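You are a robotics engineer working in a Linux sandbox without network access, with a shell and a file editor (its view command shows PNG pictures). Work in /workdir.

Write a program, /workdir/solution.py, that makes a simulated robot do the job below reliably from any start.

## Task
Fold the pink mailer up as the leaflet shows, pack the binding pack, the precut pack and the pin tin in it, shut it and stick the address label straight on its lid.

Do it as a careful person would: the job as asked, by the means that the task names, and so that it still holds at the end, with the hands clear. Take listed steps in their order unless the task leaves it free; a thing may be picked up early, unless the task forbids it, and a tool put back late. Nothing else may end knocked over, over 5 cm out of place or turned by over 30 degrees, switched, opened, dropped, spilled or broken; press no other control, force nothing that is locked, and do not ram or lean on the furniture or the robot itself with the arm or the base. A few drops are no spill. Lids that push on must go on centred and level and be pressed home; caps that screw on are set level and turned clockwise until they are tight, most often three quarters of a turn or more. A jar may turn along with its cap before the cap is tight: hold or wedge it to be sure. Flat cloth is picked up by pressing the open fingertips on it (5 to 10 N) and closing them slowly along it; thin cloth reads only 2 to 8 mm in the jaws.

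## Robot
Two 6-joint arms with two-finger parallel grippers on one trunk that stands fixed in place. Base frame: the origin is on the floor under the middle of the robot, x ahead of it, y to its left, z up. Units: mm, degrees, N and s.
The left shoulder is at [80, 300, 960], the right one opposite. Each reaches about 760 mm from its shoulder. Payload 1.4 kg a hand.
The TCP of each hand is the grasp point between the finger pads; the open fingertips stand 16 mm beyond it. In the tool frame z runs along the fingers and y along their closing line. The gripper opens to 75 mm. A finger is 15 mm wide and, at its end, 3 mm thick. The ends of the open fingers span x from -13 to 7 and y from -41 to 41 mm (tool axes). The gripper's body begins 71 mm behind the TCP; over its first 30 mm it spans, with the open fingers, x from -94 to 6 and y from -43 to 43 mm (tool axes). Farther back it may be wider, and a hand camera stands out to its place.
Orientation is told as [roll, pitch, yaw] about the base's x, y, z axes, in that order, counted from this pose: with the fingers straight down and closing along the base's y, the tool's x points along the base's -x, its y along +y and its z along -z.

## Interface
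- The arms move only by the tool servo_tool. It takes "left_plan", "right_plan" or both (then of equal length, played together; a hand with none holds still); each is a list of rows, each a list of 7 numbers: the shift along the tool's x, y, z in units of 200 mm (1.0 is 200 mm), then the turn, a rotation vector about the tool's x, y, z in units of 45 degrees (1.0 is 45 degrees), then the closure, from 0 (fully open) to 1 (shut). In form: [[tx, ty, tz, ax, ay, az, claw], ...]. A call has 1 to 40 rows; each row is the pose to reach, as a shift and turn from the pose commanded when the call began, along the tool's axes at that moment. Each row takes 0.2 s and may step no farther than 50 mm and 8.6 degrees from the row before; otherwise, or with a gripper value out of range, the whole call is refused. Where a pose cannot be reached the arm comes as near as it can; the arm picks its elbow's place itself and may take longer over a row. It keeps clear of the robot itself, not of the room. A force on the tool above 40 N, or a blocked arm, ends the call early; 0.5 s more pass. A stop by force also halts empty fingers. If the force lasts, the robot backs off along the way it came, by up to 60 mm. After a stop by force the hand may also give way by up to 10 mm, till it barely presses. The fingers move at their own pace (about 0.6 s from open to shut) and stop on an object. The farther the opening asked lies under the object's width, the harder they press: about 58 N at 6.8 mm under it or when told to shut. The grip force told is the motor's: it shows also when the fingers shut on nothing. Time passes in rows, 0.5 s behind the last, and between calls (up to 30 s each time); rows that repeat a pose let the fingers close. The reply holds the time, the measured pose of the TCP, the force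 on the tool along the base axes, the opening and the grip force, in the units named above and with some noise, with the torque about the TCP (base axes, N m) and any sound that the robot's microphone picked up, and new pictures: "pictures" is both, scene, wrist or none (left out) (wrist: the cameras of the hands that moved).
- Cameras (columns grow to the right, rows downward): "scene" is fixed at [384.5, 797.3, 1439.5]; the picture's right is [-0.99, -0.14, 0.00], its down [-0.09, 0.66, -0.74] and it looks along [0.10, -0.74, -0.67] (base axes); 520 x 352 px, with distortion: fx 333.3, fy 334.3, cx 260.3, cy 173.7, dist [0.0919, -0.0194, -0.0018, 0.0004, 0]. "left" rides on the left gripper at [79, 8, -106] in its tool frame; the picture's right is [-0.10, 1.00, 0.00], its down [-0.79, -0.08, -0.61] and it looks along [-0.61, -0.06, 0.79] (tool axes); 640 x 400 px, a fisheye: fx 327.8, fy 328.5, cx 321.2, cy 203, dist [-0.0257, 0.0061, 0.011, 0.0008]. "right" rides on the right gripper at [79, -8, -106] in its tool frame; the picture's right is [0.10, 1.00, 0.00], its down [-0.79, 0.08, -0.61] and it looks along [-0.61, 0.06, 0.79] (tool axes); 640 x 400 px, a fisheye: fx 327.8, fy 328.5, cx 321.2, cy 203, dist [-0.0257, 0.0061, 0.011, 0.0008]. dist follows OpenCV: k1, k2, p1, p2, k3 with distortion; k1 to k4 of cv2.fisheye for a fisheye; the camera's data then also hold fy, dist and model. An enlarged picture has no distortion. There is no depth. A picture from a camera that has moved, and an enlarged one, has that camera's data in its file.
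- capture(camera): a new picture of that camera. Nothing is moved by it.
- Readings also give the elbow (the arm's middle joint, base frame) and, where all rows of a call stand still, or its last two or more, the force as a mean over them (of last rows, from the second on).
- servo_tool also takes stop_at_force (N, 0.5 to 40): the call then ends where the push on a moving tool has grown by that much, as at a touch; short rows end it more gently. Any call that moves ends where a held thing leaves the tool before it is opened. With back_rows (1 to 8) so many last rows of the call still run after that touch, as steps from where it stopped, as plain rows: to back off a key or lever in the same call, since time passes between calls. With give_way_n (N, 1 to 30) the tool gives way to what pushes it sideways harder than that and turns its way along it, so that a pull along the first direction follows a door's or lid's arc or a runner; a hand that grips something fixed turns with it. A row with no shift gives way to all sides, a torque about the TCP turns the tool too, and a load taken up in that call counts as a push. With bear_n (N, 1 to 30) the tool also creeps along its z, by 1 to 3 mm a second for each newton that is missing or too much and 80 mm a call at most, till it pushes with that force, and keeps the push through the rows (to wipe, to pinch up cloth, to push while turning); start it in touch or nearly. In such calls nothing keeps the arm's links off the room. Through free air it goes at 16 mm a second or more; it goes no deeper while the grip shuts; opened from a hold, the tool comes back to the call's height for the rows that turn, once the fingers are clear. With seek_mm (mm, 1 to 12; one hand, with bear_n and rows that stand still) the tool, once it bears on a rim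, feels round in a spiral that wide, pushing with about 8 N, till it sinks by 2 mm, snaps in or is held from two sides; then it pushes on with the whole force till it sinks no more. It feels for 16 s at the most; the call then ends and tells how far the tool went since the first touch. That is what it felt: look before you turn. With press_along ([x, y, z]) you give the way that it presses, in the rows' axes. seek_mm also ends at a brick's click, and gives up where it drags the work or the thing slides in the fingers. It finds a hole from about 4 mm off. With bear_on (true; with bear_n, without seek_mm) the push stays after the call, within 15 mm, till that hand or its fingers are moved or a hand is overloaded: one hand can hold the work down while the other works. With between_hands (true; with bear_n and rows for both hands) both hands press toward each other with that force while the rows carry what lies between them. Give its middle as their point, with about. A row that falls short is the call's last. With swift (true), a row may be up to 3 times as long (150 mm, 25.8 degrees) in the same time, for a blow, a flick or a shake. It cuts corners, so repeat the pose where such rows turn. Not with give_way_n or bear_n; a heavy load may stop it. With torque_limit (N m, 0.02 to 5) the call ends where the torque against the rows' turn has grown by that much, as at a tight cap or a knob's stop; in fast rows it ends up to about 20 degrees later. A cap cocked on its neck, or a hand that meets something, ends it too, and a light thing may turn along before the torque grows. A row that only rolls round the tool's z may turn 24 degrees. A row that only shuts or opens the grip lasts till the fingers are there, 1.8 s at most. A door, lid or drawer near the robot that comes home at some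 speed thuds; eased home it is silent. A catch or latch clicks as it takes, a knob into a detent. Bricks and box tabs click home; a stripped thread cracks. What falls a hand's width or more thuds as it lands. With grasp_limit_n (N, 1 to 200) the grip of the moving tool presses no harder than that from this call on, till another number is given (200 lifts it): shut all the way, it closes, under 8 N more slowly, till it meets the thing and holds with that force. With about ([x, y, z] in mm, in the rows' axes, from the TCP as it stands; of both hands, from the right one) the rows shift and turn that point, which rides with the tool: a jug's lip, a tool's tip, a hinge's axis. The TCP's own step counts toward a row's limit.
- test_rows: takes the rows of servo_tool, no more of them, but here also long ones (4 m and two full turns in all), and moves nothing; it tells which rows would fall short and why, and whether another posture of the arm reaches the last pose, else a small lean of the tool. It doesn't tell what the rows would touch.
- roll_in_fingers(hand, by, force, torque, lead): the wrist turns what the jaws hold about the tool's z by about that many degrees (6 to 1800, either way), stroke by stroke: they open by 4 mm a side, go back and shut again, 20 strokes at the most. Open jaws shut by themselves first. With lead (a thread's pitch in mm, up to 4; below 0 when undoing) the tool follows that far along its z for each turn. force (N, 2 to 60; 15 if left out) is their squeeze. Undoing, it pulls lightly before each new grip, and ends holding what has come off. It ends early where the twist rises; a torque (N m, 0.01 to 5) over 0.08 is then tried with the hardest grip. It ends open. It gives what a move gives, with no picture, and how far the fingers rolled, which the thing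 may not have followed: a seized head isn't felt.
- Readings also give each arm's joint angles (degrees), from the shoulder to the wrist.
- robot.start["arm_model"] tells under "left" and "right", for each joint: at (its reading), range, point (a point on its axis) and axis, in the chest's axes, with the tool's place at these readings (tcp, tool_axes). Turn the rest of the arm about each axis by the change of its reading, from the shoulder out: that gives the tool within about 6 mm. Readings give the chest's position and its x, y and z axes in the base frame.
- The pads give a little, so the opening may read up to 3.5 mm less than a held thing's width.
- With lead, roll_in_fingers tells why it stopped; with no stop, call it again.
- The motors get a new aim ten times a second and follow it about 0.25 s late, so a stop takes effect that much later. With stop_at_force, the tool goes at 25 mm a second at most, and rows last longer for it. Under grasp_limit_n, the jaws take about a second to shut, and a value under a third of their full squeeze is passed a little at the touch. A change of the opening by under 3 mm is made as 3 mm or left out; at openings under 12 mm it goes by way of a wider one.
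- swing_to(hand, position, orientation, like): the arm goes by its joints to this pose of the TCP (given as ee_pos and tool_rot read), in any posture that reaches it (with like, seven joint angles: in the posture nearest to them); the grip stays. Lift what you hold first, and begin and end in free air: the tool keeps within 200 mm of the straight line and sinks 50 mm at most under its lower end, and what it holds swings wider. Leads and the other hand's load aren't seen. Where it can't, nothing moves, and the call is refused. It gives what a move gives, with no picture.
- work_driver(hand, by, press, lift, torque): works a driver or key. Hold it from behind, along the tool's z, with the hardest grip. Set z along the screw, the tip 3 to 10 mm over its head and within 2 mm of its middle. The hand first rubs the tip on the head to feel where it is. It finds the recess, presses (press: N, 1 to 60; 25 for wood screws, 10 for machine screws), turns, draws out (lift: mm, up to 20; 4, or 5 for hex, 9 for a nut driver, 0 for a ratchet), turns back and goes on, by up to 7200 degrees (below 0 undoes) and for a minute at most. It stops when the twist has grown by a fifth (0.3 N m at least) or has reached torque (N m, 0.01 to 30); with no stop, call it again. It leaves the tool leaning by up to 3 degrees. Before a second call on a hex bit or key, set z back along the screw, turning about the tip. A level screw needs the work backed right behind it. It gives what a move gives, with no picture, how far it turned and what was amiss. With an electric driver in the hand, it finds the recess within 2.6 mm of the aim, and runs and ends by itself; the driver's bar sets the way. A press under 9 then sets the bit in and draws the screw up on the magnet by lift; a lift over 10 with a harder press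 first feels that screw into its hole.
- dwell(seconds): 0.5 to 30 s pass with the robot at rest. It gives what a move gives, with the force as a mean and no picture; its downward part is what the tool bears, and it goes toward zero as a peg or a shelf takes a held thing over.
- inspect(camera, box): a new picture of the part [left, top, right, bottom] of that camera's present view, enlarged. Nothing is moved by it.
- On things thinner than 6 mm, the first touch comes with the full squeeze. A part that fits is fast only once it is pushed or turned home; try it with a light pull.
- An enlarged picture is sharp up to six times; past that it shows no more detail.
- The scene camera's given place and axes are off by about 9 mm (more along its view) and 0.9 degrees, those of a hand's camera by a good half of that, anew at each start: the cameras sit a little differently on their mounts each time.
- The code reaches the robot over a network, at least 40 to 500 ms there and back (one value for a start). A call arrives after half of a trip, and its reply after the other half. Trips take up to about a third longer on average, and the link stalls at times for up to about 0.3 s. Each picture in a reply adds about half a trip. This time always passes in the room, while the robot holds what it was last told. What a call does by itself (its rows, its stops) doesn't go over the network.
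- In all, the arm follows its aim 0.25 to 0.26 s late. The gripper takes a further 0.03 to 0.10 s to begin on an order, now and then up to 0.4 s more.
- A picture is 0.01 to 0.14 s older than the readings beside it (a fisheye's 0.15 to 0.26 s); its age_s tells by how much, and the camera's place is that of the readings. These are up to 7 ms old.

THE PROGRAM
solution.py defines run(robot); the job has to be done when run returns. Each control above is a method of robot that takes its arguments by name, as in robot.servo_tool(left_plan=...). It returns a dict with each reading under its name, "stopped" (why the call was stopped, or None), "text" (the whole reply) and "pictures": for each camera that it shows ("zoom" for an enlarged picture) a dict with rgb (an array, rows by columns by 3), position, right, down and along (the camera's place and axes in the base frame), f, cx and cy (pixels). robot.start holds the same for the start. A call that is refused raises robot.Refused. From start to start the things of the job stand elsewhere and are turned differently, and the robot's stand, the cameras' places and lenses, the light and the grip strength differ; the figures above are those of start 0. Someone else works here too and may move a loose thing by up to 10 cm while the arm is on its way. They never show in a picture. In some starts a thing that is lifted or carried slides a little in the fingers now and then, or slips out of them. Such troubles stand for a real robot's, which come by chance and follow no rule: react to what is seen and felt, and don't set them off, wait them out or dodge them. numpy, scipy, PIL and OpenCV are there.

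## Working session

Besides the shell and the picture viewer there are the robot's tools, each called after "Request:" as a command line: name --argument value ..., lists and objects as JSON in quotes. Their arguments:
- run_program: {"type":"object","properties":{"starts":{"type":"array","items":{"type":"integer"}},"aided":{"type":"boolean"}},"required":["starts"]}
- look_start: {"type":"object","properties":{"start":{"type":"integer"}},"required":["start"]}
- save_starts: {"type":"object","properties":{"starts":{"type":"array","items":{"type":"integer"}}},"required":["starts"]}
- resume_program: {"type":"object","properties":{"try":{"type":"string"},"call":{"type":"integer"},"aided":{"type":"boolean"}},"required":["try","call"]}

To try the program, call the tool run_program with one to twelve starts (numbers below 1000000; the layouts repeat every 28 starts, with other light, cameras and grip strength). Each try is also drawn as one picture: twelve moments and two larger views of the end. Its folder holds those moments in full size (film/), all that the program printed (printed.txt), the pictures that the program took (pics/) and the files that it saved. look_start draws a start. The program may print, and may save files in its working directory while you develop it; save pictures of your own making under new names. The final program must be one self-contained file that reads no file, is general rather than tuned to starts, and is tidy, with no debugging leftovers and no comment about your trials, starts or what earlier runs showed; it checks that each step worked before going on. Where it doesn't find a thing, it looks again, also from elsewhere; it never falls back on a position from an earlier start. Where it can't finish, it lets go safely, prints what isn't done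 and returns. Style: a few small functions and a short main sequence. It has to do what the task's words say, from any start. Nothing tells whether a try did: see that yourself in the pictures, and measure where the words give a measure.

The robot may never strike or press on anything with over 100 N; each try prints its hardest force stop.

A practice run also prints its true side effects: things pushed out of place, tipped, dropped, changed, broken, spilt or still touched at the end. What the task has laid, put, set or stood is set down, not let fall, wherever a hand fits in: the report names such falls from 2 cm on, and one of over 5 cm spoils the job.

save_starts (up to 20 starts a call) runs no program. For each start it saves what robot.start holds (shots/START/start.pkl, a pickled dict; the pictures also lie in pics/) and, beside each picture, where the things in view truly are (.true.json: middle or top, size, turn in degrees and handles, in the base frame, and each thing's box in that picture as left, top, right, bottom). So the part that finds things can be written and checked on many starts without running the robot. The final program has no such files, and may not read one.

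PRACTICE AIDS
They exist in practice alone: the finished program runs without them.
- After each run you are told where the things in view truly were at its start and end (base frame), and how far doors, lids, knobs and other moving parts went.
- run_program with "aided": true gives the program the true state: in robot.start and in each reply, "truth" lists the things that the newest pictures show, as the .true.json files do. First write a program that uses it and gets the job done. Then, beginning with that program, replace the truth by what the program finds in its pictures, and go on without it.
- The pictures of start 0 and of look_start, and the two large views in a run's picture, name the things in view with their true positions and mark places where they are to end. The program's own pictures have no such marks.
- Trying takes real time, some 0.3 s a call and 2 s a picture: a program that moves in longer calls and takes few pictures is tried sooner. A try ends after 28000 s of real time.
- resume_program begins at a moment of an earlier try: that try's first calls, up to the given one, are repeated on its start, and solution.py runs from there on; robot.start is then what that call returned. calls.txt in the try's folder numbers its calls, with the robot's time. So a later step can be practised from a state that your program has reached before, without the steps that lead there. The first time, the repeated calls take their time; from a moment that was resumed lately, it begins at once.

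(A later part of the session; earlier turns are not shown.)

```bash
cd /workdir && cat final/f_see.py final/g_calibrate.py final/h_bench.py
```

```text
# ---------------------------------------------------------------- seeing the mailer

PINK = 0.12
VIEW_SPREAD = np.repeat([1.2, 0.3], 3)
LYING_SPREAD = (10, 10, 0.7, 1, 1, 5)


def search(views, images, points, weights, places, yaws):
    """The pose on the table at which the images' values at the points, weighted, add up highest, and that sum."""
    best = (-np.inf, None)
    for yaw in yaws:
        poses = lying(*places.T, yaw)
        scores = sum(v.sample(image, v.project(apply(poses, points))) for v, image in zip(views, images)) @ weights
        best = max(best, (scores.max(), poses[scores.argmax()]), key=lambda found: found[0])
    return best[::-1]


def search_near(views, images, points, weights, M, span, turn, count=7):
    steps = np.linspace(-1, 1, count)
    return search(views, images, points, weights, M[:2, 3] + span * grid(steps, steps), yaw_of(M) + turn * steps)


def search_mailer(views, angles, M, span, turn):
    """Roughly where the mailer is, if it is within a span and a turn of M."""
    images = [(np.float32(v.pink > PINK) - 0.6) * v.open for v in views]
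    points = surface(angles)[::7]
    weights = np.ones(len(points))
    places = M[:2, 3] + grid(*[np.linspace(-span, span, 7 + span // 15)] * 2)
    M = search(views, images, points, weights, places, yaw_of(M) + np.linspace(-turn, turn, 3 + turn // 4))[0]
    return search_near(views, images, points, weights, M, 20, 8, 9)[0]


def first_hits(frames, eye, rays):
    """The nearest panel that each ray meets (-1: none), and how far away."""
    back = inv(frames)
    origin, way = apply(back, eye)[:, None], unit(rays) @ np.swapaxes(back[:, :3, :3], 1, 2)
    far = (1 - origin[..., 2]) / (way[..., 2] + 1e-12)
    far[(far < 0) | (panel_at(origin + far[..., None] * way) != np.arange(len(frames))[:, None])] = np.inf
    return np.where(np.isfinite(far.min(0)), far.argmin(0), -1), far.min(0)


class Edges:
    """The mailer's edges that a view should show, and where it does show them, within a reach in mm."""

    def __init__(self, view, frames, panels, reach):
        self.eye = view.T[:3, 3]
        self.predict(view, frames, np.flatnonzero(np.isin(RIM_PANEL, panels)), reach < 7)
        self.found, self.planes = np.zeros(0, bool), np.zeros((0, 3))
        if len(self.index):
            self.match(view, reach)

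    def predict(self, view, frames, index, with_inner):
        panel = RIM_PANEL[index]
        points, normal = placed(frames, panel, RIM[index]), frames[panel, :3, 2]
        out = placed(frames, panel, (RIM + RIM_OUT)[index]) - points
        rays = points - self.eye
        across = np.cross(unit(rays), np.cross(normal, out))
        facing = (unit(across) * out).sum(1)
        length, across = norm(across), unit(across) * np.sign(facing)[:, None]
        beyond, far = first_hits(frames, self.eye, rays + 2.5 * across)
        marked = (abs((frames[beyond, :3, 2] * normal).sum(1)) < 0.9) | (abs(far - norm(rays)) > 15)
        shown = (first_hits(frames, self.eye, rays - 1.5 * out)[0] == panel) & (abs(facing) > 0.1)
        shown &= (beyond < 0) | (marked & with_inner)
        shown &= (view.sample(view.open, view.project(points)[None])[0] > 0.9) & (unit(rays) @ view.T[:3, 2] > 0.3)
        self.index, self.points, self.across, self.outer = index[shown], points[shown], across[shown], beyond[shown] < 0
        self.pixel = norm(rays[shown]) / view.focus[0]
        self.weight = length[shown] * np.where(self.outer, 1, 0.4)

    def match(self, view, reach):
        n = int(reach / np.median(self.pixel)) + 1
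        offsets = np.arange(-n - 3, n + 4) * self.pixel[:, None]
        pixels = view.project(self.points[:, None] + offsets[..., None] * self.across[:, None])
        colour, pink, seen = (view.sample(image, pixels) for image in (view.colour, view.pink, view.open))
        contrast = norm(colour[:, 2:] - colour[:, :-2]) / (colour[:, 1:-1].mean(2) + 20)
        before, here, after = contrast[:, 1:-3], contrast[:, 2:-2], contrast[:, 3:-1]
        fits = (pink[:, :-6] > PINK) & ((pink[:, 6:] < PINK) == self.outer[:, None]) & (seen[:, :-6] * seen[:, 6:] > 0.9)
        fits &= (here > 0.07) & (here >= before) & (here > after)
        best = np.arange(len(fits)), (fits * np.minimum(here, 0.3) * (1 - 0.6 * abs(np.linspace(-1, 1, 2 * n + 1)))).argmax(1)
        shift = 0.5 * (after - before)[best] / np.maximum((2 * here - before - after)[best], 1e-6)
        self.found = fits[best]
        self.offset = offsets[:, 3:-3][best] + np.clip(shift, -0.5, 0.5) * self.pixel
        rays = self.points - self.eye
        self.planes = self.across - unit(rays) * (self.offset / norm(rays))[:, None]

    def misses(self, frames):
        """How far the found edges lie from those of these frames."""
        index = self.index[self.found]
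        return ((placed(frames, RIM_PANEL[index], RIM[index]) - self.eye) * self.planes[self.found]).sum(1)

    def score(self):
        return self.weight @ (self.found - 0.4)


class Estimate:
    """The mailer's pose and angles that fit the views best, given a guess and how far off it may be."""

    def __init__(self, views, M, angles, spread, doubts, reach=12, suspects=()):
        self.views, self.guess, self.names = views, (M, angles), list(doubts)
        self.spread = np.r_[spread, list(doubts.values()), np.tile(VIEW_SPREAD, len(views) * (len(views) > 1))]
        self.x = np.zeros(len(self.spread))
        unsure = [name for name in NAMES if doubts.get(name, 0) > 6]
        for near in (reach, reach / 1.5, reach / 2.5):
            self.refine(panels_without(unsure), near)
        for k, name in enumerate(unsure):
            self.scan(name, panels_without(unsure[k + 1:]))
        for name in suspects:
            self.scan(name, panels_without([]))
        for near in (5, 3.5, 2.5, 2):
            self.refine(panels_without([]), near)
        self.M, self.angles = self.state(self.x)
        self.doubts = dict(zip(self.names, np.sqrt(np.diag(self.covariance))[6:]))
        found = np.concatenate([e.found[e.outer] for e in self.edges])
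        self.seen, self.agreement = found.sum(), found.sum() / (len(found) + 1e-9)

    def state(self, x):
        M, angles = self.guess
        return M @ nudge(x[:6]), angles | {name: angles[name] + d for name, d in zip(self.names, x[6:])}

    def frames(self, x):
        """The panels' poses for each view; each of several views may be a little off."""
        M, angles = self.state(x)
        shifts = x[6 + len(self.names):].reshape(-1, 6)
        return M @ (nudge(shifts) if len(shifts) else EYE[None])[:, None] @ folded(angles)

    def scan(self, name, panels):
        """Tries one crease at all angles, and takes the best as the guess."""
        k, (M, angles) = 6 + self.names.index(name), self.guess
        moved = np.setdiff1d(panels, panels_without([name]))
        step = 220 / np.ptp(RIM[np.isin(RIM_PANEL, moved)] @ (*PANELS[name][2], 0)).clip(40)

        def score(turn):
            frames = self.frames(np.where(np.arange(len(self.x)) == k, turn, self.x))
            odds = 4 * np.log1p((turn / self.spread[k]) ** 2)
            return sum(Edges(v, own, moved, 2.5).score() for v, own in zip(self.views, frames)) - odds

        turn = max(np.arange(-70 if name == 'lid' or 'ear' in name else -10, 135, step) - angles[name], key=score)
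        self.guess, self.x[k] = (M, angles | {name: angles[name] + turn}), 0

    def refine(self, panels, reach):
        self.edges = [Edges(v, frames, panels, reach) for v, frames in zip(self.views, self.frames(self.x))]
        noise = np.concatenate([np.hypot(e.pixel, 0.8)[e.found] for e in self.edges])
        weight = np.concatenate([e.weight[e.found] for e in self.edges]) / noise ** 2
        tries = map(self.frames, self.x + 0.01 * np.eye(len(self.x) + 1, len(self.x), -1))
        misses = np.array([np.concatenate(list(map(Edges.misses, self.edges, frames))) for frames in tries])
        J, step = (misses[1:] - misses[0]) / 0.01, 0 * self.x
        for _ in range(6):
            trust = weight / (1 + ((misses[0] + step @ J) / np.maximum(reach / 4, 0.7 * noise)) ** 2)
            self.covariance = inv(J * trust @ J.T + np.diag(self.spread ** -2))
            step = -self.covariance @ (J * trust @ misses[0] + self.x / self.spread ** 2)
        self.x = self.x + step


def panels_without(names):
    """The panels that hang on none of these creases."""
    kept = [None]
    for name, panel in PANELS.items():
        if name not in names and panel[0] in kept:
            kept.append(name)
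    return [NAMES.index(name) for name in kept[1:]]


def look(rig, *hands):
    """Brings what is known of the lying mailer up to date; returns the views taken for it."""
    box = rig.box
    doubts = {name: box.doubts.get(name, 1.5) for name in box.free if name in box.doubts or abs(box.angles[name]) > 5}
    views = [scene_view(rig, box.points())] + [hand_view(hand) for hand in hands]
    seen = Estimate(views, box.M, box.angles, LYING_SPREAD, doubts)
    if seen.agreement < 0.7 or seen.seen < 40:
        views += [scene_view(rig)] + [hand_view(hand) for hand in rig.hands if hand not in hands and not hand.rests()]
        if seen.agreement < 0.55 or seen.seen < 40:
            views += [view for hand in rig.hands if hand.rests() for view in glances(hand, 1)]
        guesses = box.M, search_mailer(views, box.angles, box.M, 120, 36)
        seen = max((Estimate(views, M, box.angles, LYING_SPREAD, doubts) for M in guesses), key=lambda e: e.seen)
    if seen.agreement < 0.8:
        anew = Estimate(views, lying(*seen.M[:2, 3], yaw_of(seen.M)), seen.angles, LYING_SPREAD,
                        dict.fromkeys(box.free, 3), suspects=box.free)
        seen = anew if anew.seen > 1.1 * seen.seen and anew.agreement > seen.agreement + 0.08 else seen
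    if seen.agreement < 0.45 or seen.seen < 30:
        raise Failed('the mailer does not look as it should')
    M = lying(*seen.M[:2, 3], yaw_of(seen.M))
    for hand in rig.hands:
        if hand.hold:
            hand.grip = inv(M) @ box.M @ hand.grip
    box.M, box.angles = M, seen.angles
    box.doubts = {name: doubt for name, doubt in seen.doubts.items() if doubt > 1.5}
    note_look(rig, seen)
    return views


# ---------------------------------------------------------------- calibrating on the flat blank

FLAW_SPREAD = np.repeat([3, 3, 0.7, 1], [6, 3, 3, 6])
SPREADS = np.r_[FLAW_SPREAD, FLAW_SPREAD, 12, 12, 25, 1, 1, 1, 5, 1, 1]
SIGHTING_NOISE = np.diag(np.repeat([0.6, 0.15], 3) ** 2)
FLAT = Mailer(EYE).angles


def mailer_in(view, angles, M, span, turn):
    return Estimate([view], search_mailer([view], angles, M, span, turn), angles, np.repeat([25, 5], 3), {}, 20)


def sight_blank(rig, view, hand):
    """Notes how the blank lies before a camera."""
    seen = mailer_in(view, FLAT, rig.box.M, 45, 8)
    if seen.seen > 60 and seen.agreement > 0.7:
        weights = np.linalg.cholesky(inv(seen.covariance + SIGHTING_NOISE)).T
        q = hand.motor_joints(hand.joints()) if hand else np.zeros(6)
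        rig.sightings.append((hand.side if hand else 0, q, inv(view.T) @ seen.M, weights))
        fit_flaws(rig)


def fit_flaws(rig):
    """Finds the flaws of arms, cameras and trunk, and the blank's place, that explain the sightings."""
    sides, q, seen, weights = map(np.array, zip(*rig.sightings))

    def adopt(x):
        rig.left.flaws, rig.right.flaws, rig.scene_flaws, rig.trunk_flaws, place = np.split(x, (18, 36, 42, 45))
        rig.left.trunk = rig.right.trunk = pose(960 * UP) @ nudge(np.r_[0, 0, rig.trunk_flaws, 0]) @ pose(-960 * UP)
        rig.box.M = lying(*place)

    def misfit(x):
        adopt(x)
        cameras = np.tile(rig.scene.T @ nudge(rig.scene_flaws), (len(q), 1, 1))
        for hand in rig.hands:
            own = q[sides == hand.side]
            cameras[sides == hand.side] = hand.forward(own + slack(own, hand.flaws)) @ hand.camera @ nudge(hand.flaws[6:12])
        return np.r_[(weights @ change(seen, inv(cameras) @ rig.box.M)[..., None]).ravel(), x[:45] / SPREADS]

    start = np.r_[rig.left.flaws, rig.right.flaws, rig.scene_flaws, rig.trunk_flaws, rig.box.M[:2, 3], yaw_of(rig.box.M)]
    adopt(least_squares(misfit, start, loss='soft_l1', f_scale=2, max_nfev=8).x)


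def viewpoints(hand, count):
    """Tool poses, as unlike as may be, from which the hand's camera sees the mailer well."""
    def some(low, high):
        return chance.uniform(low, high, 3000)

    chance = np.random.default_rng(0)
    R = lean(hand.side * some(-130, 40), some(0, 55), some(-110, 110))
    targets = apply(hand.rig.box.M, np.c_[some(-60, 60), some(0, 110), some(0, 0)])
    T = at(targets - (R @ hand.camera[:3, 2]) * some(240, 380)[:, None], R, hand.camera[:3, 3])
    q, margin = hand.solve(T)
    shapes = hand.shapes(q)
    balls = shapes[:, 0]
    good = (margin > 10) & ((balls[..., 2] - RADII).min(1) > TABLE + 105) & (balls[..., 0].max(1) < 590)
    good &= (stand_gap(shapes) > 40) & ((R @ hand.camera[:3, 2])[:, 2] < -0.6) & (abs(balls[:, :12, 1]).max(1) < 400)
    good &= hand.room(q, 75, cKDTree(hand.rig.box.points()))[1] > 50
    good[good] = arm_gap(shapes[good], hand.other.shapes(hand.other.joints())) > 60
    T, q = T[good], q[good] * (1.5, 2, 1.5, 1, 1, 0.7)
    chosen = [norm(q - q.mean(0)).argmin()] if good.any() else []
    while len(chosen) < min(count, len(q)):
        chosen.append(norm(q[:, None] - q[chosen]).min(1).argmax())
    tour = chosen[:1]
    while len(tour) < len(chosen):
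        tour.append(min(set(chosen) - set(tour), key=lambda k: norm(q[k] - q[tour[-1]])))
    return T[tour]


def glances(hand, count):
    """Views of the mailer from a free hand, one after another; then the hand goes to its rest."""
    for T in viewpoints(hand, count):
        hand.travel(T, 75)
        yield hand_view(hand)
    hand.rest()


def overviews(rig):
    """Views of the whole table, one after another: from the scene camera, then from the hands held high."""
    rig.rest()
    yield scene_view(rig)
    for hand in rig.hands:
        for x, y, towards in ((330, 300, 0), (330, 330, -80), (350, 90, 40)):
            hand.other.rest()
            hand.travel(at((x, y * hand.side, 955), lean(towards * hand.side, 0)), 75)
            yield hand_view(hand)
        hand.rest()


def find_mailer(rig, angles, agreement):
    """Looks for the mailer all over the table; returns its pose."""
    for view in overviews(rig):
        seen = max((mailer_in(view, angles, lying(440, 40, yaw), 280, 20) for yaw in range(0, 360, 45)),
                   key=lambda e: e.seen * e.agreement ** 2)
        if seen.seen > 160 * agreement and seen.agreement > agreement:
            heart = apply(seen.M, HEART)
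            heart += (heart - view.T[:3, 3]) * (heart[2] - TABLE) / (view.T[2, 3] - heart[2])
            return lying(*heart[:2], yaw_of(seen.M)) @ pose(-HEART)
    raise Failed('the mailer was not found')


def calibrate(rig, count=12):
    """Looks at the flat blank from many postures, to learn where the hands and cameras truly are."""
    for _ in range(3):
        rig.box, rig.sightings = Mailer(find_mailer(rig, FLAT, 0.75)), []
        rig.rest()
        sight_blank(rig, scene_view(rig, rig.box.points()), None)
        for hand in rig.hands:
            for view in glances(hand, count):
                sight_blank(rig, view, hand)
        again = Estimate([scene_view(rig, rig.box.points())], rig.box.M, FLAT, (1, 1, 0.5, 0.1, 0.1, 0.3), {}, 5)
        if again.agreement > 0.6 and len(rig.sightings) > 1.5 * count:
            return
    raise Failed('the hands could not be calibrated on the blank')


# ---------------------------------------------------------------- seeing the table and the packs

CELL = 4


def level(xs, ys, z=TABLE):
    """A grid of points at one height, with a row for each x."""
    return grid(xs, ys, [z]).reshape(len(xs), len(ys), 3)


def front_edge(views, xs, ys, slopes):
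    """The line x = a + b y along which the light table gives way to the dark floor."""
    drop, points = 0, level(xs, ys)
    for view in views:
        on, off = (view.plan(view.light, points + d * X) for d in (1.5, -1.5))
        bare = view.plan(view.open * (view.pink < PINK), points + 6 * X) * (view.plan(view.open, points - 6 * X) < 0.1)
        drop = drop + bare * (off > 0) * np.maximum(on - off, 0) / view.bright
    rows = np.clip(np.arange(len(xs))[:, None] + np.rint(slopes[:, None, None] * ys).astype(int), 0, len(xs) - 1)
    scores = cv2.GaussianBlur(drop[rows, np.arange(len(ys))].sum(2), (5, 1), 1)
    slope, x = np.unravel_index(scores.argmax(), scores.shape)
    return vec(xs[x], slopes[slope])


def plain(view, points):
    """Whether the view shows bare table or flat card at the points."""
    colour = cv2.blur(view.plan(view.colour, points), (2, 2))
    contrast = cv2.morphologyEx(colour, cv2.MORPH_GRADIENT, np.ones((3, 3))).max(2) / (colour.mean(2) + 20)
    good = (contrast < 0.09) & (view.plan(view.open, points) > 0.9) & (view.plan(view.blue, points) > -0.45)
    return cv2.erode(np.uint8(good), np.ones((3, 3))) > 0


class Bench:
    """The table: its front edge, its left end and the outline of what stands on it."""

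    def __init__(self, views, loose):
        self.edge = front_edge(views, np.arange(150, 420), np.arange(-400, 400, 5), np.linspace(-0.05, 0.05, 21))
        self.frame = lying(self.edge[0], 0, -np.degrees(self.edge[1]))
        self.end = self.find_end(views)
        cells = apply(self.frame, level(np.arange(50, 560, CELL), np.arange(-600, 680, CELL), 0))
        taken = ~np.any([plain(view, cells) for view in views], 0) & (abs(self.inside(cells)[1]) > 24)
        taken &= cKDTree(loose[:, :2]).query(cells[..., :2])[0] > 22
        self.feet = cells[cv2.erode(np.uint8(taken), np.ones((3, 3))) > 0]
        self.tree = cKDTree(self.feet[:, :2])

    def find_end(self, views):
        """The dark seam between the table and the bench beside it."""
        ys = np.arange(180, 620, 2)
        points, seam = apply(self.frame, level(np.arange(20, 380, 10), ys, 0)), 0
        for view in views:
            light = [view.plan(view.light, points + d * Y) for d in (0, 12, -12)]
            seam = seam + np.clip((np.minimum(*light[1:]) - light[0]) / view.bright, 0, 0.4).sum(0)
        return ys[seam.argmax()]

    def add_feeder(self, L):
        """Puts the feeder's own outline, with the label's free end, in the place of its rough one."""
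        parts = (range(-60, 61, CELL), range(-21, 100, CELL)), (range(-30, 31, CELL), range(-45, -21, CELL))
        feeder = apply(L, np.vstack([grid(*part, [0]) for part in parts]))
        self.feet = np.vstack([self.feet[cKDTree(feeder).query(self.feet)[0] > 30], feeder])
        self.tree = cKDTree(self.feet[:, :2])

    def inside(self, points):
        """How far the points lie from the table's front edge and from its left end."""
        local = apply(inv(self.frame), points)
        return local[..., 0], self.end - local[..., 1]

    def room(self, points):
        return np.minimum(self.tree.query(points[..., :2], distance_upper_bound=100)[0], 100)

    def points(self):
        return np.vstack([self.feet[k::7] + height * UP for k, height in enumerate((15, 35, 55, 75))])


class Pack:
    """One of the things to pack: its size, a test for its hue and, once seen, its pose."""

    def __init__(self, name, size, hue, coloured_sides, side, slot, across, rake):
        self.name, self.size, self.hue, self.T = name, vec(*size), hue, None
        self.side, self.slot, self.across, self.rake = side, slot, across, rake
        self.corners = grid((-0.47, 0.47), (-0.46, 0.46), (0.9, 0.3) if coloured_sides else (1,)) * size

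    def shows(self, view):
        return np.float32(self.hue(view)) * view.clear

    def points(self):
        return apply(self.T, grid(*[np.linspace(-0.5, 0.5, 5)] * 2, (0.8,)) * self.size)

    def width(self, grasp):
        return abs(grasp[..., :2, 1]) @ self.size[:2]

    def spot(self, views, centre=(490, 60), span=(290, 570)):
        """Where the views show most of the pack's colour, within a span of the centre; None if they show none."""
        points = level(*(np.arange(c - s, c + s, CELL) for c, s in zip(centre, span)), TABLE + 14)
        shown = sum(view.plan(self.shows(view), points) for view in views)
        share = cv2.blur(shown, (17, 17), borderType=cv2.BORDER_CONSTANT)
        if share.max() > 0.04:
            return np.average(points, (0, 1), shown * (norm(points - points.reshape(-1, 3)[share.argmax()]) < 110))

    def find(self, views, *region):
        """Fits the pack's outline to that of its colour in the views; returns whether it fits."""
        ways, spot = rot(UP, np.arange(0, 360, 15))[:, 0], self.spot(views, *region)
        if spot is None:
            return False
        points = level(*(np.arange(c - 85, c + 85) for c in spot[:2]), TABLE + self.size[2])
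        eyes, extents = [], []
        for view in views:
            mask = cv2.morphologyEx(view.plan(self.shows(view), points), cv2.MORPH_OPEN, np.ones((3, 3))) > 0.5
            if mask.sum() > 300:
                eyes.append(view.T[:3, 3])
                extents.append((points[mask] @ ways.T).max(0))
        if not eyes:
            return False
        eyes = np.array(eyes)[:, None]

        def misfit(x):
            corners = apply(lying(*x), self.corners)
            seen = eyes + (corners - eyes) * (points[0, 0, 2] - eyes[..., 2:]) / (corners - eyes)[..., 2:]
            return ((seen @ ways.T).max(1) - extents).ravel()

        fit = min((least_squares(misfit, (*spot[:2], yaw), loss='soft_l1', f_scale=1.5) for yaw in range(0, 180, 30)),
                  key=lambda result: result.cost)
        miss = np.percentile(abs(fit.fun).reshape(len(eyes), -1), 80, 1).min()
        if miss < 7:
            before = 0 if self.T is None else yaw_of(self.T)
            self.T = lying(*fit.x[:2], before + wrapped(fit.x[2] - before, 90 if self.size[0] == self.size[1] else 180))
        return miss < 7


def is_blue(view):
    return (view.blue > 0.2) & (view.red < 0.03)


def is_yellow(view):
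    return (view.blue < -0.45) & (view.red > 0.05) & (view.red < -view.blue)


def is_teal(view):
    return (view.red < -0.17) & (view.blue < 0.12)


def new_packs():
    """The packs, each with its hand, its slot (u, v, the hand's heading), the headings to take it at and the rake."""
    return [Pack('binding pack', (80, 40, 16), is_blue, True, -1, (8, 4, 90), (0, 180), 20),
            Pack('pin tin', (60, 36, 16), is_yellow, True, 1, (52.5, 2, 0), (90, 270), 26),
            Pack('precut pack', (52, 52, 17), is_teal, False, 1, (-46.5, 2, 0), (0, 90, 180, 270), 10)]


def close_view(rig, spot):
    """A view of a spot of the table from whichever hand gets over it best."""
    poses, things = backed(at(spot, lean(*grid(range(0, 360, 30), (0, 15, 30)).T)), 140), rig.things()
    scores = np.array([ease(hand, poses, 75, things) for hand in rig.hands])
    hand = rig.hands[scores.max(1).argmax()]
    hand.other.rest()
    hand.travel(poses[scores.max(0).argmax()], 75)
    return hand_view(hand)


def find_pack(rig, pack, views=()):
    """Looks for a pack all over the table: in these views, then in new ones, and from near by where its colour shows."""
    if views and pack.find(views):
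        return
    for view in overviews(rig):
        spot = pack.spot([view])
        if spot is not None and (pack.find([view]) or pack.find([close_view(rig, spot)], spot, (130, 130))):
            return
    raise Failed(f'the {pack.name} was not found')


def survey(rig):
    views = list(overviews(rig))
    for pack in rig.packs:
        find_pack(rig, pack, views)
    rig.bench = Bench(views, np.vstack([thing.points() for thing in (rig.box, *rig.packs)]))
    rig.bench.add_feeder(find_label(rig))
    rig.rest()
```

```bash
cd /workdir && cat final/i_poses.py final/j_plan.py final/k_packs.py
```

```text
# ---------------------------------------------------------------- the hands' poses, in the mailer's frame

def aimed(side, towards, tilt, roll, rake=0):
    """An orientation of the left hand (side 1), or its mirror image."""
    return lean(90 - side * (90 - towards), tilt, side * roll, rake)


def grip_on(panel, angles, point, towards, flip):
    """The jaws about a panel, with their tips at a point of it and heading along it."""
    return panel_frame(panel, angles) @ at(vec(*point, 1), axes(vec(cos(towards), sin(towards), 0), flip * UP))


def side_name(side):
    return 'left ' if side > 0 else 'right '


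CORNER = vec(-210, 35, 1)
FLOOR_PRESS = at(vec(-30, 40, 2), lean(-75, 25, 90))
FIRST_GRIP = grip_on('front', {'front': 88}, (-40, -90), 70, 1)
FRONT_GRIP = grip_on('front', {'front': 88}, (62, -90), 115, -1)
FRONT = Crease('front', -40, {})


def under_front(depth, height=7):
    return at(FRONT.point(61 - depth, height), lean(90, 52, -90, 30))


def front_stop(angle, behind=4):
    radius, tilt = (np.interp(angle, (10, 45, 90, 140), keys) for keys in ((45, 42, 42, 46), (52, 48, 30, 20)))
    return at(FRONT.arc(angle, radius, behind), lean(90, tilt, -90, 30)), 0, [FRONT.way(angle + 90), FRONT.way(angle)]


def wall_grip(side, height=25):
    return at(Crease(side_name(side) + 'outer', -12, {}).point(-2.4, height), aimed(side, 0, 0, 90, 25))


def wall_press(side, inset=1.5, tilt=18, rake=25):
    return at(Crease(side_name(side) + 'outer', -12, {}).point(-inset, 63), aimed(side, 0, tilt, 90, rake))


CLEAR_OF_WING = wall_press(1, 3.5, 32, 10)


def tipped(side, roll, pitch, pivot=150):
    """The mailer with one side and its back raised."""
    return about(side * pivot * X, side * Y, roll) @ about(-58.5 * Y, X, pitch)


def hanging(share):
    """The blank as the hand on its front wall tips it, and as it then hangs, since that wall's crease gives."""
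    held = tipped(1, 16 * share, 5 * share)
    return held, held @ nudge(share * vec(0, 0, -7.5, -5, 0, 0))


def lid_grip(back, lid):
    return grip_on('lid', {'back': back, 'lid': lid}, (-55, 212), -13, -1)


BACK_FOLD = [(45, 0), (55, -10), (65, -22), (75, -35), (90, -50), (105, -60), (120, -68), (135, -74), (150, -80), (162, -84),
             (171, -88)]


def ear_stop(side, wall, angles, angle, radius=40, behind=5):
    crease = Crease(f'{side_name(side)}{wall} ear', -90.5 if wall == 'front' else 74.5, angles)
    attitude = (-12, 45, 15) if wall == 'front' else vec(-8, 50, 80) + vec(45, -5, 25) * max(angle, 0) / 150
    return at(crease.arc(angle, radius, behind), aimed(side, *attitude)), 0, [crease.way(angle + 90)]


def ear_entry(side, wall, angles, angle):
    """The poses that bring the fingers behind an ear."""
    T = ear_stop(side, wall, angles, angle, *((48, 20) if angle < 30 else (40, 14)))[0]
    return np.array([lifted(backed(T, 55), 40), backed(T, 45), T])


# The side wall's way up and over: the angles of its outer and inner part, where the finger meets the inner part,
# the hand's tilt and rake, its gap, and how far the pad lies from the finger's outside.
ROLL_KEYS = np.array([(14, 3, 42, 50, 0, 0, 3), (26, 10, 41, 50, 3, 0, 3), (45, 20, 38, 50, 5, 0, 3),
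                      (90, 45, 33, 36, 20, 10, 3), (90, 62, 35, 20, 24, 62, 2), (90, 90, 40, 15, 25, 60, 1.5),
                      (90, 130, 47, 5, 25, 54, 0), (90, 165, 53, 2, 25, 26, 0)])


def roll_stop(side, outer, inner, radius, tilt, rake, gap, lead):
    crease = Crease(side_name(side) + 'outer', -12, {})
    along, across = crease.way(outer + inner), crease.way(outer + inner + 90)
    p = crease.arc(outer, 62) + 4.7 * crease.way(outer + inner / 2) + radius * along - 1.5 * across
    return at(p, aimed(side, 0, tilt, 90, rake), finger(-side * (gap / 2 + lead))), gap, [across, along]


def beside_wall(side, out, height):
    return at(Crease(side_name(side) + 'outer', -12, {}).point(out, height), aimed(side, 0, 50, 90))


def slot(pack):
    u, v, towards = pack.slot
    return at(vec(u, v, 8), lean(towards, pack.rake))


def open_box(lid, tuck=0):
    return dict.fromkeys(NAMES[1:], 90) | {'lid': lid, 'tuck': tuck, 'left wing': 0, 'right wing': 0}


def lid_clamp(lid):
    return grip_on('lid', open_box(lid), (-62, 165), -16, -1)


def tuck_clamp(lid, tuck):
    return grip_on('tuck', open_box(lid, tuck), (24, 252), -110, 1)


def astride(crease, flip, dip, rake, angle, slack, radius, behind):
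    """One finger's end on a flap of the lid, the other finger behind the crease."""
    R = axes(-crease.way(dip), flip * crease.way(dip + 90)) @ rot(Y, rake)
    gap = np.clip(radius * (sin(angle - dip) + max(cos(angle - dip) * sin(dip) / cos(dip), 0)) + 2 + slack, 20, 74)
    return at(crease.arc(angle, radius, behind), R, finger(flip * gap / 2)), gap, [crease.way(angle + 90), crease.way(angle)]


def flap_stop(name, angles, angle, slack=26):
    along, *attitude = {'tuck': (25, 1, -5, -27), 'right wing': (174, 1, 18, 12), 'left wing': (174, -1, 18, 12)}[name]
    return astride(Crease(name, along, angles), *attitude, angle, slack, 42, np.interp(angle, (0, 90), (6, 1)))


def flap_entry(name, angles):
    """The poses and gaps that bring the fingers behind a flap."""
    T, gap, _ = flap_stop(name, angles, angles[name] - 23)
    return [(pose(90 * X) @ T if name == 'tuck' else backed(T, 50), gap), (T, gap)]


def hook_stop(lid, tuck, slack, behind=1):
    tilt, radius = np.interp(lid, (-8, 1, 21, 33, 45, 72), (16, 11, 6, 6, 17, 46)), np.interp(lid, (21, 72), (36, 30))
    return *astride(Crease('tuck', 25, open_box(lid)), 1, tilt - lid, -18, tuck, slack, radius, behind)[:2], XYZ


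def lid_press(lid):
    """The rear finger on the lid, the other one beyond its front edge."""
    tilt, gap = (np.interp(lid, (73, 75, 78, 83, 90), keys) for keys in ((33, 22, 12, 3, 0), (40, 46, 52, 55, 55)))
    R = rot(X, tilt) @ axes(-UP, -Y) @ rot(Y, -18)
    return at(apply(panel_frame('lid', open_box(lid)), (25, 208, -0.5)), R, finger(-gap / 2)), gap, XYZ


def label_grasp(roll):
    return at(vec(0, -31, 0), lean(90, 60, roll))


def label_stop(roll, height):
    """The hand at a height over the label's place, with the far end of the hanging label over its own."""
    return pose((0, 76 - np.sqrt(76 ** 2 - min(height, 40) ** 2), height)) @ label_grasp(roll)


def label_press(u, v):
    return at(vec(u, v, LID), lean(-15, 25, 0, 20))


# ---------------------------------------------------------------- choosing where to work

NOTHING = cKDTree([(0, 0, 0)])


def ease(hand, T, gap, things):
    """How well a hand can take up these poses: 1 is with room to spare, below 0 is not at all."""
    q, margin = hand.solve(T)
    _, room, stand = hand.room(q, gap, things)
    return np.min([margin / 10, room / 15, stand / 20], 0)


class Stage:
    """A piece of work: the mailer's usual place for it, its shapes, and the poses that both hands take up together."""

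    def __init__(self, usual, shapes, pairs, rule=None):
        self.usual, self.rule = vec(*usual), rule or supported
        self.outline = np.vstack([placed(folded(angles), RIM_PANEL[::4], RIM[::4]) for angles in shapes])
        self.pairs = pairs

    def ease(self, rig, M):
        things = cKDTree(rig.bench.points())
        room = rig.bench.room(apply(M, self.outline)) + np.maximum(self.outline[:, 2] - 90, 0)
        scores = [self.rule(rig.bench, M), (room.min(-1) - 8) / 20 - (room < 8).sum(-1) / 10]
        for pair in self.pairs:
            poses = [(hand, M @ T) for hand, T in zip(rig.hands, pair) if T is not None]
            scores += [ease(hand, T, 30, things) for hand, T in poses]
            if len(poses) == 2:
                scores.append(arm_gap(*(hand.shapes(hand.solve(T)[0]) for hand, T in poses)) / 20)
        return np.min(scores, 0)

    def place(self, rig):
        best = self.usual
        for steps, counts in (((14, 40, 8), (8, 4, 2)), ((4, 14, 3), (2, 2, 2))) * 2:
            tries = best + steps * grid(*(range(-n, n + 1) for n in counts))
            scores = np.concatenate([self.ease(rig, lying(*part.T)) for part in np.array_split(tries, 4)])
            best = tries[(np.minimum(scores, 1.2) - norm((tries - self.usual) / (900, 1500, 150))).argmax()]
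        return lying(*best)

    def space(self, rig, M):
        """Points of the mailer and the hands that come low over the table."""
        points = [apply(M, self.outline), apply(M, surface(FLAT)[abs(SURFACE[:, 1]) < 60])]
        for hand, T in ((h, T) for pair in self.pairs for h, T in zip(rig.hands, pair) if T is not None):
            points.append(hand.balls(hand.solve(M @ T)[0]) - np.outer(RADII, UP))
        points = np.vstack(points)
        return points[points[:, 2] < TABLE + 35]


def supported(bench, M):
    """The mailer's floor lies on the table."""
    front, left = bench.inside(apply(M, grid((-70, 70), (-58, 58), [0])))
    return np.minimum(front, left).min(-1) / 10


def overhanging(bench, M):
    """The left wall's corner hangs over the table's edge, far enough to tip the blank by."""
    return np.minimum(1.4 - abs(bench.inside(apply(M, CORNER))[0] + 24) / 7, 1.6 - abs(yaw_of(inv(bench.frame) @ M) - 13) / 5)


def side_stage(side, usual, holder, shape):
    stops = [*ear_entry(side, 'front', shape, 0)[1:], *ear_entry(side, 'back', shape, -45)]
    stops += [ear_stop(side, wall, shape, angle)[0] for wall, angle in (('front', 150), ('back', 0), ('back', 150))]
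    stops += [beside_wall(side, 150, 12), wall_grip(side, 12)]
    stops += [roll_stop(side, *key)[0] for key in ROLL_KEYS[2:7]]
    return Stage(usual, [shape], [(T, holder)[::side] for T in stops])


def wrapping(name, angles):
    return [flap_entry(name, angles)[0][0], flap_stop(name, angles, 0)[0], flap_stop(name, angles, 150)[0]]


def packing_stage(usual):
    pairs = [(lifted(slot(pack), height), None)[::pack.side] for pack in new_packs() for height in (0, 100)]
    pairs += [(wall_grip(1), None), (backed(lid_clamp(-42), 90), None)]
    pairs += [(lid_clamp(15), T) for T in wrapping('tuck', open_box(15))]
    pairs += [(lid_clamp(-8), T) for T in wrapping('right wing', open_box(-8, 70))]
    return Stage(usual, [open_box(-42)], pairs)


def shutting_stage(usual):
    pairs = [(T, tuck_clamp(-8, 70)) for T in (*backed(lid_clamp(-8), vec(0, 90)), *wrapping('left wing', open_box(-8, 70)))]
    pairs += [(CLEAR_OF_WING, lifted(hook_stop(-8, 70, 18)[0], 25))]
    pairs += [(label_press(0, 25), pose((0, -way, LID)) @ label_stop(roll, 13)) for roll in (90, -90) for way in (0, 22)]
    return Stage(usual, [open_box(-8)], pairs)


def stages():
    walls = {'front': 88, 'back': 88, 'lid': -40}
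    left_wall = {'left ' + name: 90 for name in ('front ear', 'back ear', 'outer', 'top', 'inner')}
    held, raised = hanging(1)
    return {
        'front': Stage((460, 20, 13), [FLAT], [(None, under_front(-45, 30)), (None, under_front(-20))]
                       + [(FLOOR_PRESS, front_stop(angle)[0]) for angle in (20, 90, 140)] + [(None, FIRST_GRIP)], overhanging),
        'regrip': Stage((410, 20, -50), [{'front': 88}],
                        [(None, backed(grip, way)) for grip in (FIRST_GRIP, FRONT_GRIP) for way in (0, 60)]),
        'back': Stage((405, 10, -62), [{'front': 88}],
                      [(backed(raised @ lid_grip(0, 0), way), held @ FRONT_GRIP) for way in (0, 90)]
                      + [(lid_grip(*key), FRONT_GRIP) for key in BACK_FOLD[::2]]),
        'left': side_stage(1, (450, 50, -72), FRONT_GRIP, walls),
        'right': side_stage(-1, (450, -20, -104), wall_grip(1), walls | left_wall),
        'packing': packing_stage((425, -40, -77)),
        'shutting': shutting_stage((425, -40, -77))}


STAGES = stages()


def plan(rig):
    survey(rig)
    rig.places = {name: stage.place(rig) for name, stage in STAGES.items()}


# ---------------------------------------------------------------- moving the packs

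def grasps(headings, rakes):
    """Tool poses in a pack's frame."""
    return at(7 * UP, lean(*grid(headings, rakes).T))


def grasp_ease(hand, pack, T, grasp):
    things, gap = hand.rig.things(pack), min(pack.width(grasp) + 20, 75)
    return np.min([ease(hand, backed(T @ grasp, way), gap, things) for way in (0, 90)], 0)


def packing_ease(rig, pack, T):
    """How well the pack can be taken from these poses in the way it goes into the box."""
    return np.max([grasp_ease(rig.hand(pack.side), pack, T, G) for G in grasps(pack.across, [pack.rake])], 0)


def pick(hand, pack, grasp):
    rig, width = hand.rig, pack.width(grasp)
    hand.travel(backed(pack.T @ grasp, 90), min(width + 20, 75))
    expected = pack.T
    if not pack.find([hand_view(hand)], pack.T[:2, 3], (150, 150)):
        find_pack(rig, pack)
    if norm(change(expected, pack.T)) > 25:
        raise Failed(f'the {pack.name} has been moved')
    T = pack.T @ grasp
    hand.reach(backed(T, 25), 3)
    hand.reach(T)
    put_back, pack.T = functools.partial(put_on_table, hand, pack, grasp, pack.T), None
    if not width - 6 < hand.pinch(12) < width + 3:
        raise Failed(f'the {pack.name} is not between the fingers')
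    hand.load = put_back
    hand.move(backed(T, 25), backed(T, 55), step=20, careful=True)


def put(hand, pack, grasp, T, off):
    """Sets the pack down at T; off gives the poses on the way there and back."""
    width = pack.width(grasp)
    hand.reach(off(T @ grasp, 25), 3, careful=True)
    if hand.opening() < width - 6:
        raise Failed(f'the {pack.name} has slipped out')
    hand.reach(lifted(T @ grasp, 1))
    hand.set_gap(width + 6)
    hand.load = None
    hand.move(off(T @ grasp, 100), step=20)


def put_on_table(hand, pack, grasp, T):
    hand.travel(backed(T @ grasp, 55), load=45)
    put(hand, pack, grasp, T, backed)
    pack.T = T
    if not pack.find([hand_view(hand)], T[:2, 3], (80, 80)):
        find_pack(hand.rig, pack)


def free_room(rig, pack, places, busy):
    """How far a pack at these places stays from the busy points, other things and the table's edges."""
    front, left = rig.bench.inside(places)
    others = [other.points() for other in rig.loose_packs() if other is not pack]
    away = cKDTree(np.vstack([busy, *others])[:, :2]).query(places[..., :2])[0]
    return np.min([away, rig.bench.room(places), front + 15, abs(left) + 20], 0) - norm(pack.size[:2]) / 2


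def park(rig, pack, busy):
    """Moves a pack to where it is out of the way and easy to take."""
    if pack.T is None:
        find_pack(rig, pack)
    if min(free_room(rig, pack, pack.T[:3, 3], busy) / 25, packing_ease(rig, pack, pack.T)) > 0.6:
        return
    places = grid(range(220, 720, 20), range(-560, 640, 20), [TABLE])
    room = np.minimum(free_room(rig, pack, places, busy) / 25, 1.5)
    roomy = room >= min(1, np.sort(room)[-60])
    T = lying(*places[roomy, :2].T[..., None], np.arange(0, 360, 30))
    worth = np.minimum(room[roomy, None], packing_ease(rig, pack, T))
    worth = np.minimum(worth, 1.5) - norm(T[..., :3, 3] - pack.T[:3, 3]) / 1000
    order = np.argsort(-worth, None)[:300]
    T, worth, options = T.reshape(-1, 4, 4)[order], worth.ravel()[order], []
    for hand, grasp in itertools.product(rig.hands, grasps(range(0, 360, 90), (0, 15, 30, 45))):
        if pack.width(grasp) < 62:
            scores = np.minimum(grasp_ease(hand, pack, T, grasp), min(grasp_ease(hand, pack, pack.T, grasp), 1.5))
            scores = np.minimum(scores, worth) + 0.1 * (scores + worth) - pack.width(grasp) / 500
            options.append((scores.max(), hand, grasp, T[scores.argmax()]))
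    _, hand, grasp, goal = max(options, key=lambda option: option[0])
    hand.other.rest()
    pick(hand, pack, grasp)
    put_on_table(hand, pack, grasp, goal)


def move_aside(rig, pack):
    """Moves a pack out of the way of the blank and the hands."""
    spaces = [STAGES[name].space(rig, M) for name, M in rig.places.items()]
    swept = apply(drag_path(rig, rig.places['front'], ()), SURFACE[::3]).reshape(-1, 3)
    park(rig, pack, np.vstack([*spaces, swept]))


# ---------------------------------------------------------------- dragging the flat blank

DRAG_SPOTS = np.array([(s * u, v, 0) for s in (1, -1) for u, v in (
    (190, 0), (124, 30), (124, -30), (115, 86), (115, -86), (110, 185), (50, -90), (50, 205), (50, 150), (50, 90),
    (50, 262), (60, 30), (60, -30), (15, 0))])


def drag_path(rig, goal, packs):
    """Poses that lead the mailer to the goal, in a bow round whatever stands on the table."""
    tree = cKDTree(np.vstack([rig.bench.feet] + [pack.points() for pack in packs])[:, :2])
    outline = placed(folded(rig.box.angles), RIM_PANEL[::5], RIM[::5])
    first, last, t = rig.box.M @ pose(HEART), goal @ pose(HEART), np.linspace(0, 1, 25)[:, None]
    turn, best = wrapped(yaw_of(last) - yaw_of(first)), (np.inf, None)
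    for *bow, turn in grid(*[range(-120, 121, 40)] * 2, (turn, turn - 360 * np.sign(turn))):
        hearts = first[:3, 3] * (1 - t) + last[:3, 3] * t + vec(*bow, 0) * np.minimum(1.5 * sin(180 * t), 1)
        path = lying(*hearts[:, :2].T, yaw_of(first) + turn * t[:, 0]) @ pose(-HEART)
        rim = apply(path, outline)
        room = tree.query(rim[..., :2], distance_upper_bound=25)[0].min(1)
        room = np.min([room, rig.bench.inside(hearts)[0] - 70, 590 - hearts[:, 0]], 0)
        way = np.r_[0, norm(np.diff(rim, axis=0)).max(1).cumsum()]
        wanted = np.minimum(np.minimum(room[0] + 0.15 * way, room[-1] + 0.15 * (way[-1] - way)), 25)
        best = min(best, (way[-1] + 40 * np.maximum(wanted - room, 0).mean(), path), key=lambda tried: tried[0])
    return best[1]


def drag_tracks(rig, path):
    """How well the hands can follow two spots of the blank along a path, their common tilt, and the spots' tracks."""
    tracks, things, options = np.swapaxes(apply(path, DRAG_SPOTS), 0, 1), rig.things(rig.box), []
    apart, span = (tracks[:, None, :, 1] - tracks[:, :, 1]).min(2), norm(DRAG_SPOTS[:, None] - DRAG_SPOTS)
    for tilt in (-3, 10, 22):
        poses = [at(tracks, lean(-25 * hand.side, tilt)) for hand in rig.hands]
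        scores = [np.minimum(ease(hand, T, 0, things) - 0.3, (rig.bench.inside(tracks)[0] - 15) / 20).min(1)
                  for hand, T in zip(rig.hands, poses)]
        worth = np.minimum(np.minimum(np.minimum.outer(*scores), (apart - 110) / 30), 1)
        pairs = np.unravel_index(np.argsort(-worth - span / 500, None)[:60], worth.shape)
        gaps = arm_gap(*(hand.shapes(hand.solve(T[k])[0]) for hand, T, k in zip(rig.hands, poses, pairs))).min(1)
        worth = np.minimum(worth[pairs], gaps / 25)
        best = (worth + span[pairs] / 500).argmax()
        options.append((worth[best] - tilt / 60, tilt, {hand: tracks[k[best]] for hand, k in zip(rig.hands, pairs)}))
    return max(options, key=lambda option: option[0])


def drag(rig, tilt, tracks):
    """Drags the blank with the shut fingers of both hands, pressed on it, along their tracks."""
    aims, count = {hand: track[0] for hand, track in tracks.items()}, len(tracks[rig.left])
    bear = {'bear_n': 1.5, 'press_along': (lean(0, tilt).T @ -UP).tolist()}

    def above(hand, height):
        return at(aims[hand] + height * UP, lean(-25 * hand.side, tilt))

    def go(heights, **options):
        rig.move({hand: [above(hand, height) for height in heights] for hand in rig.hands}, **options)

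    def tip(hand):
        return apply(hand.pose(), TIP) * (1, 1, 0) + TABLE * UP

    for hand in sorted(rig.hands, key=lambda hand: hand.side * (tip(hand) - aims[hand])[1]):
        hand.travel(above(hand, 50), 0)
    go((15, 0), step=15)
    go((0,), hold=5, **bear)
    tracks = {hand: track + tip(hand) - track[0] for hand, track in tracks.items()}
    for k in range(1, count + 7):
        lags = {hand: track[min(k, count - 1)] - tip(hand) for hand, track in tracks.items()}
        if k >= count and max(map(norm, lags.values())) < 4:
            break
        aims = {hand: aims[hand] + lag * min(0.8, 35 / (norm(lag) + 1e-9)) for hand, lag in lags.items()}
        go((0,), step=4, hold=1, **bear)
    aims = {hand: tip(hand) for hand in rig.hands}
    go((5, 60), step=15)
    for hand in rig.hands:
        hand.settle()


def drag_to_edge(rig):
    """Drags the blank, stroke by stroke, to where its front wall can be raised."""
    stage, goal = STAGES['front'], rig.places['front']
    enough = min(stage.ease(rig, goal), 1) - 0.6
    for count in range(10):
        look(rig)
        if stage.ease(rig, rig.box.M) > enough - count / 30 and overhanging(rig.bench, rig.box.M) > 0.4:
            return
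        path = drag_path(rig, goal, rig.loose_packs())
        way = np.r_[0, norm(np.diff(apply(path, DRAG_SPOTS[[1, 16]]), axis=0)).max(1).cumsum()]
        strokes = []
        for length in np.minimum(way[-1], (200, 130, 70)):
            part = path[abs(way - np.linspace(0, length, int(length / 30) + 2)[:, None]).argmin(1)]
            worth, *stroke = drag_tracks(rig, np.array([*part[:-1], between(part[0], part[-1], 1.1, HEART)]))
            strokes.append((worth + length / 300, stroke, part[-1]))
        _, stroke, end = max(strokes, key=lambda option: option[0])
        drag(rig, *stroke)
        rig.box.M = end
    raise Failed('the blank could not be dragged to the edge of the table')
```

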